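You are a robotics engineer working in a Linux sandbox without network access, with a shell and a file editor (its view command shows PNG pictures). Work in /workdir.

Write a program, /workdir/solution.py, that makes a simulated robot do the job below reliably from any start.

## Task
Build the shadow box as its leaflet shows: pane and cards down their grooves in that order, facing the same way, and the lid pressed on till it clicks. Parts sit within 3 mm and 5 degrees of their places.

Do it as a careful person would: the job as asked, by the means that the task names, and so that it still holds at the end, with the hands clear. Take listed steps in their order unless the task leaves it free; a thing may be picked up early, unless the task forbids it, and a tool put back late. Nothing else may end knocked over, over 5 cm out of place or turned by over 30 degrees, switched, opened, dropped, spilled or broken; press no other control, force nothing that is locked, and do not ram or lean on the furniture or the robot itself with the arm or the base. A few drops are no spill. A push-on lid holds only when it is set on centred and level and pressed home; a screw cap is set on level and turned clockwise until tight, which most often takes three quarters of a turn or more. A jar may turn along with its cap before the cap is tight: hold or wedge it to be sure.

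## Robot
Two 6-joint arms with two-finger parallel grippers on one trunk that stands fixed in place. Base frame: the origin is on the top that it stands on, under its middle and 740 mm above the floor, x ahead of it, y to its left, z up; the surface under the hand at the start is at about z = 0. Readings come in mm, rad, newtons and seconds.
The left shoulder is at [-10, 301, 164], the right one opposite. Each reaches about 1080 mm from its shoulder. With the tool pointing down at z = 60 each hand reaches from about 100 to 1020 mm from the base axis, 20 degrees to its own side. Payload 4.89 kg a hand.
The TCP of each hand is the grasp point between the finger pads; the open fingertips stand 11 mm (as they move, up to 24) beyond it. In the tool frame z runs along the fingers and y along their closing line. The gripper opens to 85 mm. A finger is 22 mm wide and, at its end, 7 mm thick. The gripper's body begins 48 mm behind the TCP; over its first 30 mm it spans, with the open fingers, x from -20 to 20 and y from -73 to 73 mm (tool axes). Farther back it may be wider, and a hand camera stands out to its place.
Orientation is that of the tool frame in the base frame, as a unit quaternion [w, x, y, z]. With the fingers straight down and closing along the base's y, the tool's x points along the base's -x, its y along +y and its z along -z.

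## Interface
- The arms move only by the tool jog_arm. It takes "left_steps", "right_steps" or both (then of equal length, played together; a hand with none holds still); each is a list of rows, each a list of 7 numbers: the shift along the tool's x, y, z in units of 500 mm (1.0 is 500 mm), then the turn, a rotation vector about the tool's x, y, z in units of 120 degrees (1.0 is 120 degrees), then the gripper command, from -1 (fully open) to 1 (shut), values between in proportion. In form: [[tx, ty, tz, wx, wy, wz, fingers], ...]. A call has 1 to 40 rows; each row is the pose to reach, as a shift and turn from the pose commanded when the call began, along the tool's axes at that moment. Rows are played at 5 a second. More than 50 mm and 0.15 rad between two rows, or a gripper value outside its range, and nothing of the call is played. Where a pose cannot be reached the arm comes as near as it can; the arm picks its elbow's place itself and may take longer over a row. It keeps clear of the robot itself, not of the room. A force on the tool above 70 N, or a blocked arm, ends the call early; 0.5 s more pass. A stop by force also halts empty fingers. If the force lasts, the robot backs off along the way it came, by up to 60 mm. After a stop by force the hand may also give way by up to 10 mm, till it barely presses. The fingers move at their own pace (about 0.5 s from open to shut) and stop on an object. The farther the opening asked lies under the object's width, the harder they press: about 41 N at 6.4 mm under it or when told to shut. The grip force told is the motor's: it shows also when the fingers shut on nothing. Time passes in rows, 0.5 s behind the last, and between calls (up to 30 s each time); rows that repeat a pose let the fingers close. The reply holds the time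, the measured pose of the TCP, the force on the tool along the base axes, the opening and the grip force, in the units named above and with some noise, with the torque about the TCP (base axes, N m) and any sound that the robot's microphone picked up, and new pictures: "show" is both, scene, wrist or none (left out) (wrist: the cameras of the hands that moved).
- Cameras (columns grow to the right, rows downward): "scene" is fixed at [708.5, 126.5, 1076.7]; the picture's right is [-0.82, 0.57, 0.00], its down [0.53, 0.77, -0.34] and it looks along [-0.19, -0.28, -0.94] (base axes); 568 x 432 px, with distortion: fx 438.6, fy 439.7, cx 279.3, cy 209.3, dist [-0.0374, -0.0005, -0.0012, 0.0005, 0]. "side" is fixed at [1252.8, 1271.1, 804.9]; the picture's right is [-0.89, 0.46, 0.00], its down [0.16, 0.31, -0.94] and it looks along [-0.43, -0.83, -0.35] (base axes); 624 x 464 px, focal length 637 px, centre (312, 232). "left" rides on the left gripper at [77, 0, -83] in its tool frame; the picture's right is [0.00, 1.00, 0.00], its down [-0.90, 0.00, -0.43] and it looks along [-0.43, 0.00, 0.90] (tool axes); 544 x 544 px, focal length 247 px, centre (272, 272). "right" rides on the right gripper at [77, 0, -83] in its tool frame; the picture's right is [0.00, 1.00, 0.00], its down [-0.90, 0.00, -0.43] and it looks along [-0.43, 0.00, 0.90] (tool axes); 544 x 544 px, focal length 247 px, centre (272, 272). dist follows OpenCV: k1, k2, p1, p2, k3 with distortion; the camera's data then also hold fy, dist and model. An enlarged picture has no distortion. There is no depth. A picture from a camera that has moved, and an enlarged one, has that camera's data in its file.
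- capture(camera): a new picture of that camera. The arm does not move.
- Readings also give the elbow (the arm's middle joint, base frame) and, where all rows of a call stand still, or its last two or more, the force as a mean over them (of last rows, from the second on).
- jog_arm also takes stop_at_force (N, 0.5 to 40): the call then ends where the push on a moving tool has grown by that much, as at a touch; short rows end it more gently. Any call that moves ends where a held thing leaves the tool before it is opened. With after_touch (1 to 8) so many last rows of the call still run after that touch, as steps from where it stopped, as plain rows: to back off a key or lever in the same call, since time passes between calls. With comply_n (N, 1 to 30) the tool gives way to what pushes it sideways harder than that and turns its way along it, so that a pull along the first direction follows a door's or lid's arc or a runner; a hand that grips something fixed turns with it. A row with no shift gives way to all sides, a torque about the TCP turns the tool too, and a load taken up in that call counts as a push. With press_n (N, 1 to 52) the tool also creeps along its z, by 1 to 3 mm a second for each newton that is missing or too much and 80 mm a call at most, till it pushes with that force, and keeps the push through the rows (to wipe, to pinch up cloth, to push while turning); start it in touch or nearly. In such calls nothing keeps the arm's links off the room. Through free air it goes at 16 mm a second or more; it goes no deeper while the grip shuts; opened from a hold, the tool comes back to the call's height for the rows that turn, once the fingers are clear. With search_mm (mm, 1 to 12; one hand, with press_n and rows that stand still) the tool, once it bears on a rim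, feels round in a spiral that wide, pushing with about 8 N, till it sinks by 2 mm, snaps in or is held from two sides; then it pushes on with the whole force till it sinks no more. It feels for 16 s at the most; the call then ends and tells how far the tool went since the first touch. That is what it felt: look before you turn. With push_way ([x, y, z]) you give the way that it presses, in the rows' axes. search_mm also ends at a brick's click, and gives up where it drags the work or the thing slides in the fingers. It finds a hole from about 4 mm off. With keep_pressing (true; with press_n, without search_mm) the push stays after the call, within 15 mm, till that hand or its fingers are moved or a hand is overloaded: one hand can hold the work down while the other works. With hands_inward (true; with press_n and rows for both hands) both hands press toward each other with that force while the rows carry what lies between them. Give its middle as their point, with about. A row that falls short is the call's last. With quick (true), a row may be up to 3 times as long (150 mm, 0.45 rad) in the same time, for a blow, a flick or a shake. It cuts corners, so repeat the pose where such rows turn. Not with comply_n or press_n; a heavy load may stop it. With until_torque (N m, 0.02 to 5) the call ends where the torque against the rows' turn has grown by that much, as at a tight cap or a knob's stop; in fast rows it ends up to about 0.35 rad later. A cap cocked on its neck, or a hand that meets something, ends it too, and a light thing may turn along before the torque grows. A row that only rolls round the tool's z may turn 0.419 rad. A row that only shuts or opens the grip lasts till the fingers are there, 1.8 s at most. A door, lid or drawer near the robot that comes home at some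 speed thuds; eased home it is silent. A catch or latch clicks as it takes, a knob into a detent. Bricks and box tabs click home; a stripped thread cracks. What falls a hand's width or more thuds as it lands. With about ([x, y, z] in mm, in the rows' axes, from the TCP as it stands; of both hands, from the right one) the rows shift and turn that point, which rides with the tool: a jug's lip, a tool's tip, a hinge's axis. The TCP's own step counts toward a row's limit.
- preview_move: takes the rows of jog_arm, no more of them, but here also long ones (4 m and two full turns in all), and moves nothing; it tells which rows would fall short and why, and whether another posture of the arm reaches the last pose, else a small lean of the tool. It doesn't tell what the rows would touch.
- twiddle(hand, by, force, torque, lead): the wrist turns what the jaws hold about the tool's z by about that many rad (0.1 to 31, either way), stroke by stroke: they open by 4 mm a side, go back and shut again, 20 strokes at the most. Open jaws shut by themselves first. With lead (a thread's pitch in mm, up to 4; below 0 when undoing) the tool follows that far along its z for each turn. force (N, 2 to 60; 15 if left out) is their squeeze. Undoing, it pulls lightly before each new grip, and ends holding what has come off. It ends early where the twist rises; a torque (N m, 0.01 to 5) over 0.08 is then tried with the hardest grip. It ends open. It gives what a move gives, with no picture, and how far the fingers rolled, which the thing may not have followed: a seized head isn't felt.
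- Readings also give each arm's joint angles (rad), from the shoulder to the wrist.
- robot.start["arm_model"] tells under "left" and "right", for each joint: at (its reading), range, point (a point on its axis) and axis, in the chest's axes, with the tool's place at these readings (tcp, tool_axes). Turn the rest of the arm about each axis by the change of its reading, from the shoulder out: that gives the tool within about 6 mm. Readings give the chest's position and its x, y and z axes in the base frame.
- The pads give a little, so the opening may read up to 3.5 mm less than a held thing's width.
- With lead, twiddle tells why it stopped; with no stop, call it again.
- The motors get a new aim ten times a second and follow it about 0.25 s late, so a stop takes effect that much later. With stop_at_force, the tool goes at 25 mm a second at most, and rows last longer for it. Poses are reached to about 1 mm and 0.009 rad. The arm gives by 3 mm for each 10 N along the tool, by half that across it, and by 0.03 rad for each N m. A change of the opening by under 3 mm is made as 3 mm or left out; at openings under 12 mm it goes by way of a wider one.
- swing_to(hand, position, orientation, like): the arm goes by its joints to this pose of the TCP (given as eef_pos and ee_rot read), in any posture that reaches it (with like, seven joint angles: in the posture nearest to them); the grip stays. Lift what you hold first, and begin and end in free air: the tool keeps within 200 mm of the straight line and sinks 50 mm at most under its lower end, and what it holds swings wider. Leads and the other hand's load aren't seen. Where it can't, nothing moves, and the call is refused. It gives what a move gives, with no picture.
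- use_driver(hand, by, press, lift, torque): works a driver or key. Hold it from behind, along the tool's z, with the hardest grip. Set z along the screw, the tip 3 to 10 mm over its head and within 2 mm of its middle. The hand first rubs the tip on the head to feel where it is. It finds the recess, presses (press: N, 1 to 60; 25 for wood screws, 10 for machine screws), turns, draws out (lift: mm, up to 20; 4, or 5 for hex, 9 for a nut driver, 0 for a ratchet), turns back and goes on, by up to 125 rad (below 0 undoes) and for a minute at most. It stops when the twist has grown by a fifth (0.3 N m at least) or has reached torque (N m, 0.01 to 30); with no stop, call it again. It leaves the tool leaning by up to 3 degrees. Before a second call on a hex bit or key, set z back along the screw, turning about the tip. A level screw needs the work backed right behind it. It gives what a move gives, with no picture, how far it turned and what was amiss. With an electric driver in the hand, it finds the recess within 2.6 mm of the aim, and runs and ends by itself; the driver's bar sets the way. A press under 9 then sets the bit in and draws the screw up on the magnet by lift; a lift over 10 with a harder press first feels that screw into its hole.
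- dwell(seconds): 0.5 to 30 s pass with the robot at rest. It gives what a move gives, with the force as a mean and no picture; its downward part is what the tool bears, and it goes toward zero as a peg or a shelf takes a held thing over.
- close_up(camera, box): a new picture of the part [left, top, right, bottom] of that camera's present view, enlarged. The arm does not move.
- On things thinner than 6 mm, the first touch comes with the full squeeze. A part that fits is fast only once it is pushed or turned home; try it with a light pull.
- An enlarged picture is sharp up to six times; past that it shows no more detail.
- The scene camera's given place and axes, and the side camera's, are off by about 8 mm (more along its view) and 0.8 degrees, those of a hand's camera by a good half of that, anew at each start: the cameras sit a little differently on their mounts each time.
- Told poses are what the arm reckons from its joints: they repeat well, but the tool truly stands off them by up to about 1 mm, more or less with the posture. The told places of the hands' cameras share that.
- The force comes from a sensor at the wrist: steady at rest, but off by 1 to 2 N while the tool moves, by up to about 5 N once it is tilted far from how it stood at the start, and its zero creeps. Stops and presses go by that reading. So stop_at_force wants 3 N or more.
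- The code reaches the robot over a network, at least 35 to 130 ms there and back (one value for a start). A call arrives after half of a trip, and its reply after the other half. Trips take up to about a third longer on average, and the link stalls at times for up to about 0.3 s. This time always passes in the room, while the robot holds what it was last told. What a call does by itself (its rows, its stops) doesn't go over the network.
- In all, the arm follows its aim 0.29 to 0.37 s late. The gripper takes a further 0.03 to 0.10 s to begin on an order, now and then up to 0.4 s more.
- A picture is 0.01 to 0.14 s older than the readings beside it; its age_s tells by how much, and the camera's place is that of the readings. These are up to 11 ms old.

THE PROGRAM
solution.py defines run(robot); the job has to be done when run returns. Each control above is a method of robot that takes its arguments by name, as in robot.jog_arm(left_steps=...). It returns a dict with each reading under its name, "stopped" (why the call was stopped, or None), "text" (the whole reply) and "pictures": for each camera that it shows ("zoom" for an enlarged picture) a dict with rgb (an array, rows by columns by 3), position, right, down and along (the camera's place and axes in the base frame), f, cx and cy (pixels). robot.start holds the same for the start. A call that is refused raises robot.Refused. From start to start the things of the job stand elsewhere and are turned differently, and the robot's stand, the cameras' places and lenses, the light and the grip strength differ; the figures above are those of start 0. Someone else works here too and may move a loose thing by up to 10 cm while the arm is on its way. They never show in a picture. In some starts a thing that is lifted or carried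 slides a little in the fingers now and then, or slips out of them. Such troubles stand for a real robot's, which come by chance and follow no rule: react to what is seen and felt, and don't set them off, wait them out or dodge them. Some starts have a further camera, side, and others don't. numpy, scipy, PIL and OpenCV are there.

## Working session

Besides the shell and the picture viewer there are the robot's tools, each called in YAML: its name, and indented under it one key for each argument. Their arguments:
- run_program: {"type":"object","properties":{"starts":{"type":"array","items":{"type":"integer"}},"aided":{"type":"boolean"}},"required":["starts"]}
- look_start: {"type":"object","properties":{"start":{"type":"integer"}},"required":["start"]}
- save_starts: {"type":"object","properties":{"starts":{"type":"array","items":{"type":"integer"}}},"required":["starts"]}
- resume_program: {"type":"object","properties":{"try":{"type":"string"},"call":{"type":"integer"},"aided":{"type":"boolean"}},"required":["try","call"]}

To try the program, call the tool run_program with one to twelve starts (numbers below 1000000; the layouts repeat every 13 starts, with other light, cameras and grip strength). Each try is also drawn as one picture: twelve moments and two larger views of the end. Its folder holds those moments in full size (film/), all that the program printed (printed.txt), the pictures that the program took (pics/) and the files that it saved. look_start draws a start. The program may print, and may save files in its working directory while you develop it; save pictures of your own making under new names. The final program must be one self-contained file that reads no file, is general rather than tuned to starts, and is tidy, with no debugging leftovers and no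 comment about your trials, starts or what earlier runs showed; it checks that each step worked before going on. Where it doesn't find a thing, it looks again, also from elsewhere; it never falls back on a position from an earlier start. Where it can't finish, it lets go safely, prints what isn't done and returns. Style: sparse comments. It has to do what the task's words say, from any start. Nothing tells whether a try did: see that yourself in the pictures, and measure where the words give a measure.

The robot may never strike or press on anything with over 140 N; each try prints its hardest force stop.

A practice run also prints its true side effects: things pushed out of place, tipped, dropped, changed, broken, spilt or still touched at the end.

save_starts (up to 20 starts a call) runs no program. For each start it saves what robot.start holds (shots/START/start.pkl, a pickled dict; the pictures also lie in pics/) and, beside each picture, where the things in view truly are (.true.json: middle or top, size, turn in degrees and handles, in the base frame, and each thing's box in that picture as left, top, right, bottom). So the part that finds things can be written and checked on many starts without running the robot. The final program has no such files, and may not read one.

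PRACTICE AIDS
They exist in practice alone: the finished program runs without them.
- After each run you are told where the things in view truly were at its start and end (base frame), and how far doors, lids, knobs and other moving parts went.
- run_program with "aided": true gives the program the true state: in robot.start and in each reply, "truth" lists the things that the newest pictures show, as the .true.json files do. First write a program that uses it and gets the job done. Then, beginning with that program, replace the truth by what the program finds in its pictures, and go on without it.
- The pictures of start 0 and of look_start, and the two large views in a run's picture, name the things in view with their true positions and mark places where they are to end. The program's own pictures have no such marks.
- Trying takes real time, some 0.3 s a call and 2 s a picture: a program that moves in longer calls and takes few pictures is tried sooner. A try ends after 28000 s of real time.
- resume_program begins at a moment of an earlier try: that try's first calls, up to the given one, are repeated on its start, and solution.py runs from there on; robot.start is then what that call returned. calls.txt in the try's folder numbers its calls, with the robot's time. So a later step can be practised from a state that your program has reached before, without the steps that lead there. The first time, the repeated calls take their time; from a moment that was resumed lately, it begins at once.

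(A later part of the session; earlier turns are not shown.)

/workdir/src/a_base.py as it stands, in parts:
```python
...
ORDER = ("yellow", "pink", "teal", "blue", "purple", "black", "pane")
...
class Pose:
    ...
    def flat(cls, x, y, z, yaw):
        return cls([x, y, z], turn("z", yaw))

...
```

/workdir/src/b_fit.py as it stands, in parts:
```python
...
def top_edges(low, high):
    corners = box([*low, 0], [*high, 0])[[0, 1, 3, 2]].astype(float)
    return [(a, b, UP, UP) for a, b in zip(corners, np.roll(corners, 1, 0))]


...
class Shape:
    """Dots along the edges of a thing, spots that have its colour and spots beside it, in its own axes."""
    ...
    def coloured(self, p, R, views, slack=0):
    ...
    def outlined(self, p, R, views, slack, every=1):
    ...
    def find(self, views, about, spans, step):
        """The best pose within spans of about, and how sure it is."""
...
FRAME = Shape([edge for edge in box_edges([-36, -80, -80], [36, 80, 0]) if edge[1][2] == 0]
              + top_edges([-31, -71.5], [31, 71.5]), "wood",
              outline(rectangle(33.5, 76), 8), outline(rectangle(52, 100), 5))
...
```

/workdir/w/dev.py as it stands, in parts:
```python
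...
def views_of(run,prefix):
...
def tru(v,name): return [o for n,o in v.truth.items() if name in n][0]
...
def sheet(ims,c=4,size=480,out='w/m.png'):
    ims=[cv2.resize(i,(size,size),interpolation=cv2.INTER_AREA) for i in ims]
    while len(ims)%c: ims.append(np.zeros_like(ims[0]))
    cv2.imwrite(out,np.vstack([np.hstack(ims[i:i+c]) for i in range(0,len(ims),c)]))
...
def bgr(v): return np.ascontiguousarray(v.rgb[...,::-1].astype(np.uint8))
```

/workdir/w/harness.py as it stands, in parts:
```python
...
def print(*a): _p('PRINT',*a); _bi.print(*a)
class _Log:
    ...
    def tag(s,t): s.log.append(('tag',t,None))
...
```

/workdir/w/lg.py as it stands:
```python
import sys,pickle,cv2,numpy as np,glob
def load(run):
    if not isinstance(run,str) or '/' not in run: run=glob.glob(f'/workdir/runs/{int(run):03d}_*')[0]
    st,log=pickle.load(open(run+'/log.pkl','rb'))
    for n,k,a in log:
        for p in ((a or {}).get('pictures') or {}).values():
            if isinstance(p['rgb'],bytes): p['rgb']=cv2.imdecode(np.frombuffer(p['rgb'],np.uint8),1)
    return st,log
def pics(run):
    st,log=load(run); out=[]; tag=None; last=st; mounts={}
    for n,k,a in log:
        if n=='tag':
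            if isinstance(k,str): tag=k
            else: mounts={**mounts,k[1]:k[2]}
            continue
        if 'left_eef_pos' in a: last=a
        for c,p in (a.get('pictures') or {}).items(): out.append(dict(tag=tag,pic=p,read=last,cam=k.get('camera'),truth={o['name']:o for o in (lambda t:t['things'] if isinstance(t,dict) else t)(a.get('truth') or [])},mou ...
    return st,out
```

View /workdir/w/m.png

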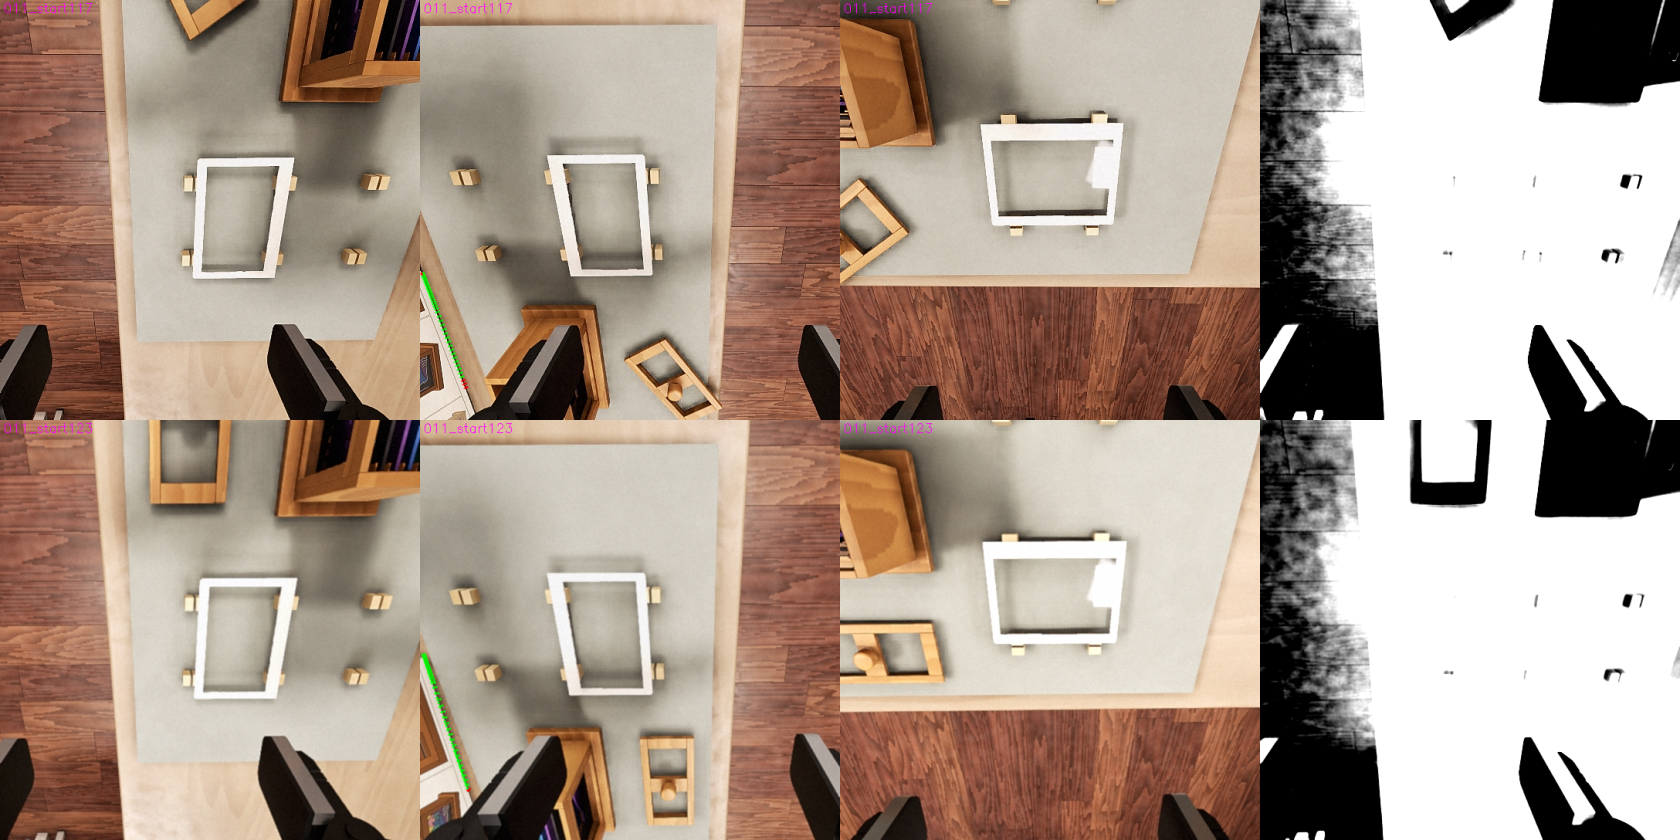

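```bash
cd /workdir && cat > w/t27.py <<'E'
from dev import *
import glob,collections
ims=[]
for d in sorted(glob.glob('runs/010_*/log.pkl'))[:8]:
    run=d.split('/')[1]
    st,log=load('runs/'+run)
    ops=collections.Counter()
    for n,k,a in log:
        if n=='jog_arm':
            key=[x for x in k if x.endswith('steps')][0]
            if k[key][-1][6]>0.99: ops[a[key[:-6]+'_opening']]+=1
    print(run,sorted(ops.items()))
t=st['truth']; t=t['things'] if isinstance(t,dict) else t
for o in t: print(o)
print([k for k in log[-1][2]]); print([a['text'] for n,k,a in log if a and a.get('heard')][-1][:900])
E
python3 w/t27.py; tail -22 runs/010_start101/printed.txt | cut -c1-200
```

```text
010_start101 [(1.7, 42), (2.0, 14), (22.0, 7)]
010_start103 [(1.7, 54), (1.9, 14), (22.1, 7)]
010_start105 [(1.7, 49), (2.0, 26), (22.1, 7)]
010_start106 [(0.0, 1), (1.5, 41), (1.9, 20), (21.8, 7)]
010_start107 [(0.0, 1), (1.6, 39), (2.0, 27), (21.8, 10)]
010_start108 [(1.6, 47), (2.0, 14), (22.0, 7)]
010_start110 [(1.6, 39), (2.0, 19), (22.0, 9)]
010_start112 [(1.6, 49), (2.0, 14), (22.0, 7)]
{'name': 'shadow box frame', 'centre': [445.0, 50.0, 70.0], 'size': [184.0, 96.0, 121.0], 'yaw': 90.0, 'tilt': 0, 'foot_top_z': [9.0, 130.0]}
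{'name': 'white rimmed pane', 'centre': [585.0, 287.0, 59.0], 'size': [140.0, 2.0, 100.0], 'yaw': 90.0, 'tilt': 2, 'foot_top_z': [9.0, 109.0]}
{'name': 'black scenery card', 'centre': [515.0, -153.0, 59.0], 'size': [140.0, 2.0, 100.0], 'yaw': 90.0, 'tilt': 2, 'foot_top_z': [9.0, 109.0]}
{'name': 'purple scenery card', 'centre': [485.0, 287.0, 59.0], 'size': [140.0, 2.0, 100.0], 'yaw': 90.0, 'tilt': 2, 'foot_top_z': [9.0, 109.0]}
{'name': 'blue scenery card', 'centre': [594.0, -153.0, 59.0], 'size': [140.0, 2.0, 100.0], 'yaw': 90.0, 'tilt': 0, 'foot_top_z': [9.0, 109.0]}
{'name': 'teal scenery card', 'centre': [434.0, -153.0, 59.0], 'size': [140.0, 2.0, 100.0], 'yaw': 90.0, 'tilt': 0, 'foot_top_z': [9.0, 109.0]}
{'name': 'pink scenery card', 'centre': [384.0, 287.0, 59.0], 'size': [140.0, 2.0, 100.0], 'yaw': 90.0, 'tilt': 0, 'foot_top_z': [9.0, 109.0]}
{'name': 'yellow scenery card', 'centre': [355.0, -153.0, 59.0], 'size': [140.0, 2.0, 100.0], 'yaw': 90.0, 'tilt': 2, 'foot_top_z': [9.0, 109.0]}
{'name': 'shadow box lid', 'centre': [591.0, 23.0, 26.0], 'size': [160.0, 72.0, 33.0], 'yaw': 87.0, 'tilt': 0, 'foot_top_z': [9.0, 42.0]}
['stopped', 'text', '2.63 times; it has an f, cx and cy of its own', 'truth', 'pictures']
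time: 633.4
left_eef_pos: [240.6, 271.0, 639.8]
left_ee_rot: [0.002, 0.003, 1.0, -0.002]
left_wrist_force: [-0.2, -0.3, 0.1]
left_mean force: [-0.28, -0.19, 0.11]
left_wrist_torque: [0.05, -0.03, 0.0]
left_opening: 30.0
left_finger_force: 0.0
left_joint angles: [0.075, -0.337, 0.0, 0.969, 0.635, 1.567, 0.068]
left_elbow: [-81.0, 424.0, 565.0]
right_eef_pos: [444.6, 49.6, 161.3]
right_ee_rot: [-0.001, -0.702, 0.712, -0.001]
right_wrist_force: [-3.2, -3.8, 24.9]
right_mean force: [-4.49, -3.36, 21.21]
right_wrist_torque: [-0.19, -0.1, 0.01]
right_opening: 22.0
right_finger_force: 44.0
right_joint angles: [0.663, 0.326, 0.0, 1.676, 1.998, 1.573, -0.895]
right_elbow: [163.0, -330.8, 566.9]
right joints allow a turn about the tool's z of: [3.84, -2.094]
chest position: [0.0, -0.0, 163.9]
chest axes: [[1.0, 0.0, 0.0004], [0.0, 1.0, 0.0001], [-0.0004, -0.0001, 1.0]]
heard: snap
  slide [-0.1  0.3  0.1] tilt 0 grip 29.3
  132 see_frame box frame [444.3  99.6 129.2] 0.2 sure 0.80 err [ 0.3 -0.4 -0.8] 0.2 tilt 0
  end [19.  0.  3.] 90.0 0
== pane 132
  132 locate pane [572.7 329.2 107. ] 0.3 sure 0.38 err [-4.1 -1.8 -2. ] -0.7 tilt 2
  chose left 90 [-0.  -8.2 -4.4] room 10
  134 pick_card pane [576.9 330.8 108.8] 0.5 sure 0.69 err [-0.5 -0.2 -0.1] -0.5 tilt 2
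  147 see_frame box frame [444.2 100.5 129.3] 0.1 sure 0.66 err [ 0.2  0.5 -0.7] 0.1 tilt 0
  slide [-0.4 -0.6 -0.4] tilt 0 grip 29.8
  155 see_frame box frame [444.1 100.5 129. ] -0.1 sure 0.66 err [ 0.1  0.5 -1. ] -0.1 tilt 0
  end [27.  0.  3.] 90.0 0
== lid 155
  155 locate box lid [597.2 114.1  20.6] 0.6 sure 0.29 err [10.2  3.1 -0.9] -0.4 tilt 0
  chose right 90 [ 0.  0. 25.] room 24
  159 pick_lid box lid [587.6 111.5  22. ] 0.3 sure 0.69 err [0.6 0.5 0.5] -0.7 tilt 0
  161 pick_lid box lid [587.6 111.5  22.4] 0.2 sure 0.67 err [0.6 0.5 0.9] -0.8 tilt 0
  174 put_lid box frame [444.8 100.9 130. ] -0.3 sure 0.89 err [0.8 0.9 0. ] -0.3 tilt 0
  176 put_lid box lid [444.4 101.1 181.1] -0.9 sure 0.56 err [0.4 1.1 0.6] 0.1 tilt 0
  slide [-1.  -0.6 -0.2] tilt 0 grip 35.2
   [stop] 178 stopped in row 11 (right hand): the force on the tool changed by as much as [444.3, 100.8, 163.4] [0.1, -0.5, 0.4] [0.06, -0.07, 0.01]
   [heard] 179 snap
  183 put_lid box lid [444.5 100.3 137.3] -0.9 sure 0.78 err [0.5 0.3 0.8] 0.1 tilt 0
```

```bash
cd /workdir && cat > w/t28.py <<'E'
from dev import *
import glob,collections
ims=[]; rows=collections.defaultdict(list)
def strip(colour):
    return Shape(top_edges([-1,-62],[1,62]),colour,np.linspace([0,-62,0],[0,62,0],24))
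for d in sorted(glob.glob('runs/010_*/log.pkl'))[:8]:
    run=d.split('/')[1]
    for v in views_of(run,'see_frame'):
        if v.opening<10: continue
        name=v.tag.split()[-1]; g=ORDER.index(name); f=tru(v,'box frame')
        F,s=FRAME.find([v],Pose.flat(*f['centre'][:2],130,f['yaw']-90),(3,3,1),1.5)
        for gg in (g,g+1):
            if gg>6: continue
            P=F@Pose.flat((gg-3)*9,0,-7,0); sh=strip(ORDER[gg])
            p=np.array([P([dx,0,0]) for dx in np.arange(-2,2.1,0.25)]); R=np.array([P.R]*len(p))
            c=sh.coloured(p,R,[v]); o=sh.outlined(p,R,[v],0.3); k=np.argmax(c*o)
            try: there=abs(tru(v,ORDER[gg])['centre'][2]-73)<2
            except: there=False
            rows[ORDER[gg],there].append(f'{c[k]:.2f}/{o[k]:.2f}/{k*.25-2:+.1f}')
        if g>=4 and len(ims)<8: ims.append(bgr(v))
for k in sorted(rows): print(k,' '.join(rows[k]))
sheet(ims,4,400)
E
python3 w/t28.py
```

```text
('black', False) 0.05/0.41/-0.5 0.01/0.44/-0.5 0.02/0.43/-0.5 0.00/0.44/-2.0 0.01/0.39/-2.0 0.04/0.41/-1.8 0.02/0.40/-1.2 0.03/0.67/+2.0
('black', True) 1.00/0.83/-1.2 0.82/0.80/-1.2 0.95/0.84/-1.0 0.90/0.78/-1.5 0.98/0.75/-1.2 0.99/0.76/-1.2 0.91/0.79/-1.5 0.94/0.82/-1.5 1.00/0.83/-1.5 0.98/0.78/-1.2 0.98/0.80/-1.2
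('blue', False) 0.00/0.38/-2.0 0.00/0.32/-2.0 0.00/0.35/-2.0 0.00/0.34/-2.0 0.00/0.35/-2.0 0.00/0.36/-2.0 0.00/0.36/-2.0 0.00/0.36/-2.0
('blue', True) 1.00/0.90/+0.2 1.00/0.91/-0.5 1.00/0.93/-0.5 1.00/0.93/-0.2 1.00/0.93/-0.5 1.00/0.93/-0.2 1.00/0.91/+0.2 1.00/0.90/+0.0 1.00/0.91/+0.0 1.00/0.92/-0.2 1.00/0.92/-0.2 1.00/0.91/+0.0 1.00/0.92/+0.0
('pane', False) 0.07/0.61/+2.0 0.16/0.63/+2.0 0.12/0.59/+1.8 0.38/0.57/+2.0 0.41/0.56/+1.8 0.36/0.56/+2.0 0.40/0.57/+2.0 0.15/0.57/+1.8 0.05/0.58/+1.8 0.07/0.57/+1.8 0.08/0.62/+2.0
('pane', True) 0.68/0.74/-1.2 0.51/0.79/-1.0 0.73/0.82/-1.0 0.83/0.73/-1.0 0.67/0.79/+1.2 0.88/0.73/+0.8 0.71/0.75/+1.0 0.71/0.75/+1.0 0.84/0.72/+0.8 0.66/0.80/+1.0 0.72/0.72/-1.2
('pink', False) 0.00/0.55/-2.0 0.00/0.47/-2.0 0.00/0.54/-2.0 0.00/0.57/-2.0 0.01/0.47/+1.5 0.00/0.53/-2.0 0.00/0.56/-2.0
('pink', True) 1.00/0.82/+1.5 1.00/0.80/+1.8 0.98/0.77/+1.8 1.00/0.73/+2.0 0.98/0.79/+1.5 0.94/0.80/+2.0 1.00/0.80/+1.8 0.98/0.79/+2.0
('purple', False) 0.00/0.50/-2.0 0.00/0.52/-2.0 0.00/0.56/-2.0 0.00/0.57/-2.0 0.00/0.56/-2.0 0.00/0.57/-2.0 0.00/0.51/-2.0 0.00/0.55/-2.0 0.00/0.51/-2.0 0.00/0.50/-2.0 0.00/0.52/-2.0 0.00/0.48/-2.0 0.00/0.53/-2.0
('purple', True) 1.00/0.89/+0.0 1.00/0.87/+0.0 1.00/0.89/+0.0 1.00/0.89/+0.0 1.00/0.89/+0.0 1.00/0.88/+0.2 1.00/0.88/+0.2 1.00/0.89/+0.0
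('teal', False) 0.00/0.45/-2.0 0.00/0.49/-2.0 0.00/0.51/-2.0 0.00/0.40/-2.0 0.00/0.43/-2.0 0.00/0.47/-2.0 0.00/0.51/-2.0 0.00/0.41/-2.0
('teal', True) 1.00/0.91/-0.2 1.00/0.90/+0.0 1.00/0.81/+1.2 1.00/0.89/-0.2 1.00/0.89/+0.0 1.00/0.91/-0.2 1.00/0.91/-0.5 1.00/0.88/-0.2
('yellow', True) 0.94/0.81/-1.5 1.00/0.61/+1.8 0.95/0.82/-1.5 0.96/0.82/-2.0 0.94/0.79/-1.8 1.00/0.64/+1.8 0.99/0.79/-2.0
```

View /workdir/w/m.png

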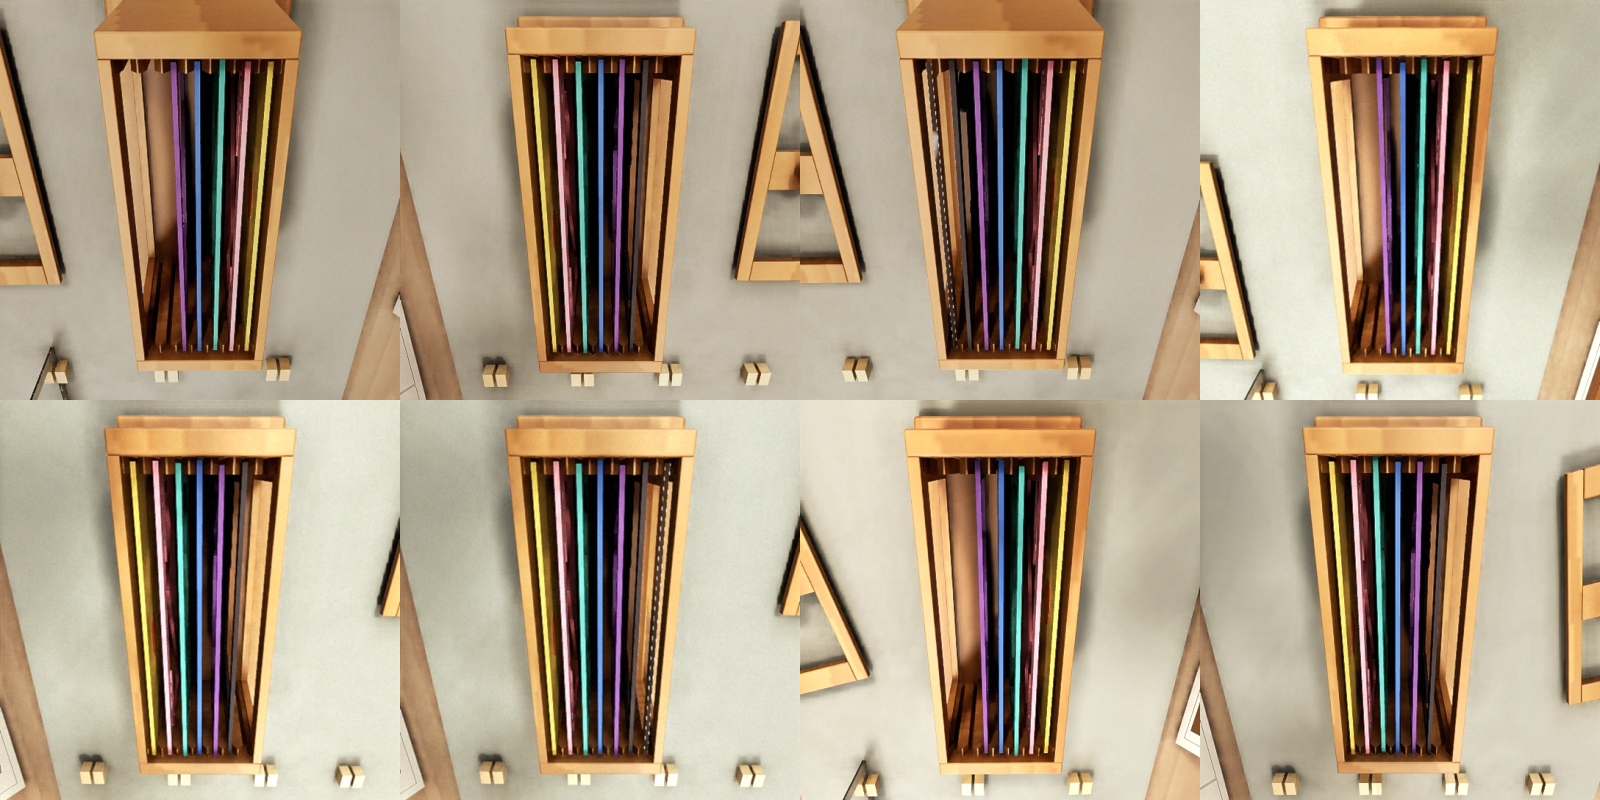

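```bash
cd /workdir && rm -rf src_v3 && cp -r src src_v3 && sed -i 's/np.arange(-2,2.1,0.25)/np.arange(-1.25,1.3,0.25)/; s/k=np.argmax(c\*o)/k=np.argmax(c)/; s/{c\[k\]:.2f}\/{o\[k\]:.2f}\/{k\*.25-2:+.1f}/{c[k]:.2f}/' w/t28.py && python3 w/t28.py
```

```text
('black', False) 0.05 0.01 0.02 0.00 0.01 0.03 0.02 0.03
('black', True) 1.00 0.82 0.95 0.93 0.98 0.99 0.91 0.94 0.86 0.98 0.98
('blue', False) 0.00 0.00 0.00 0.00 0.00 0.00 0.00 0.00
('blue', True) 1.00 1.00 1.00 1.00 1.00 1.00 1.00 1.00 1.00 1.00 1.00 1.00 1.00
('pane', False) 0.03 0.09 0.06 0.31 0.37 0.28 0.35 0.08 0.02 0.03 0.03
('pane', True) 0.68 0.51 0.73 0.85 0.68 0.88 0.71 0.73 0.84 0.68 0.72
('pink', False) 0.00 0.00 0.00 0.00 0.00 0.00 0.00
('pink', True) 1.00 0.93 0.89 0.65 0.98 0.97 0.95 0.93
('purple', False) 0.00 0.00 0.00 0.00 0.00 0.00 0.00 0.00 0.00 0.00 0.00 0.00 0.00
('purple', True) 1.00 1.00 1.00 1.00 1.00 1.00 1.00 1.00
('teal', False) 0.00 0.00 0.00 0.00 0.00 0.00 0.00 0.00
('teal', True) 1.00 1.00 1.00 1.00 1.00 1.00 1.00 1.00
('yellow', True) 0.94 1.00 0.66 0.95 0.99 0.97 0.93
```

```bash
cd /workdir && sed -i 's/np.arange(-1.25,1.3,0.25)/np.arange(-2,2.1,0.25)/; s/np.linspace(\[0,-62,0\],\[0,62,0\],24))/np.linspace([0,-62,0],[0,62,0],40),np.linspace([[-2.5,-62,0],[2.5,-62,0]],[[-2.5,62,0],[2.5,62,0]],20).reshape(-1,3))/; s/k=np.argmax(c)/k=np.argmax(c*o)/; s/{c\[k\]:.2f}/{(c*o)[k]:.2f}/' w/t28.py && python3 w/t28.py
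```

```text
('black', False) 0.00 0.00 0.00 0.00 0.00 0.00 0.00 0.00
('black', True) 0.82 0.66 0.81 0.73 0.71 0.74 0.74 0.77 0.83 0.76 0.79
('blue', False) 0.00 0.00 0.00 0.00 0.00 0.00 0.00 0.00
('blue', True) 0.90 0.91 0.93 0.93 0.93 0.93 0.91 0.90 0.91 0.92 0.92 0.91 0.92
('pane', False) 0.01 0.04 0.03 0.21 0.23 0.19 0.24 0.03 0.00 0.01 0.01
('pane', True) 0.52 0.45 0.58 0.52 0.52 0.57 0.55 0.49 0.53 0.57 0.47
('pink', False) 0.00 0.00 0.00 0.00 0.00 0.00 0.00
('pink', True) 0.82 0.80 0.76 0.73 0.78 0.75 0.80 0.77
('purple', False) 0.00 0.00 0.00 0.00 0.00 0.00 0.00 0.00 0.00 0.00 0.00 0.00 0.00
('purple', True) 0.89 0.87 0.89 0.89 0.89 0.88 0.88 0.89
('teal', False) 0.00 0.00 0.00 0.00 0.00 0.00 0.00 0.00
('teal', True) 0.91 0.90 0.81 0.89 0.89 0.91 0.91 0.88
('yellow', True) 0.71 0.62 0.79 0.77 0.67 0.67 0.78
```

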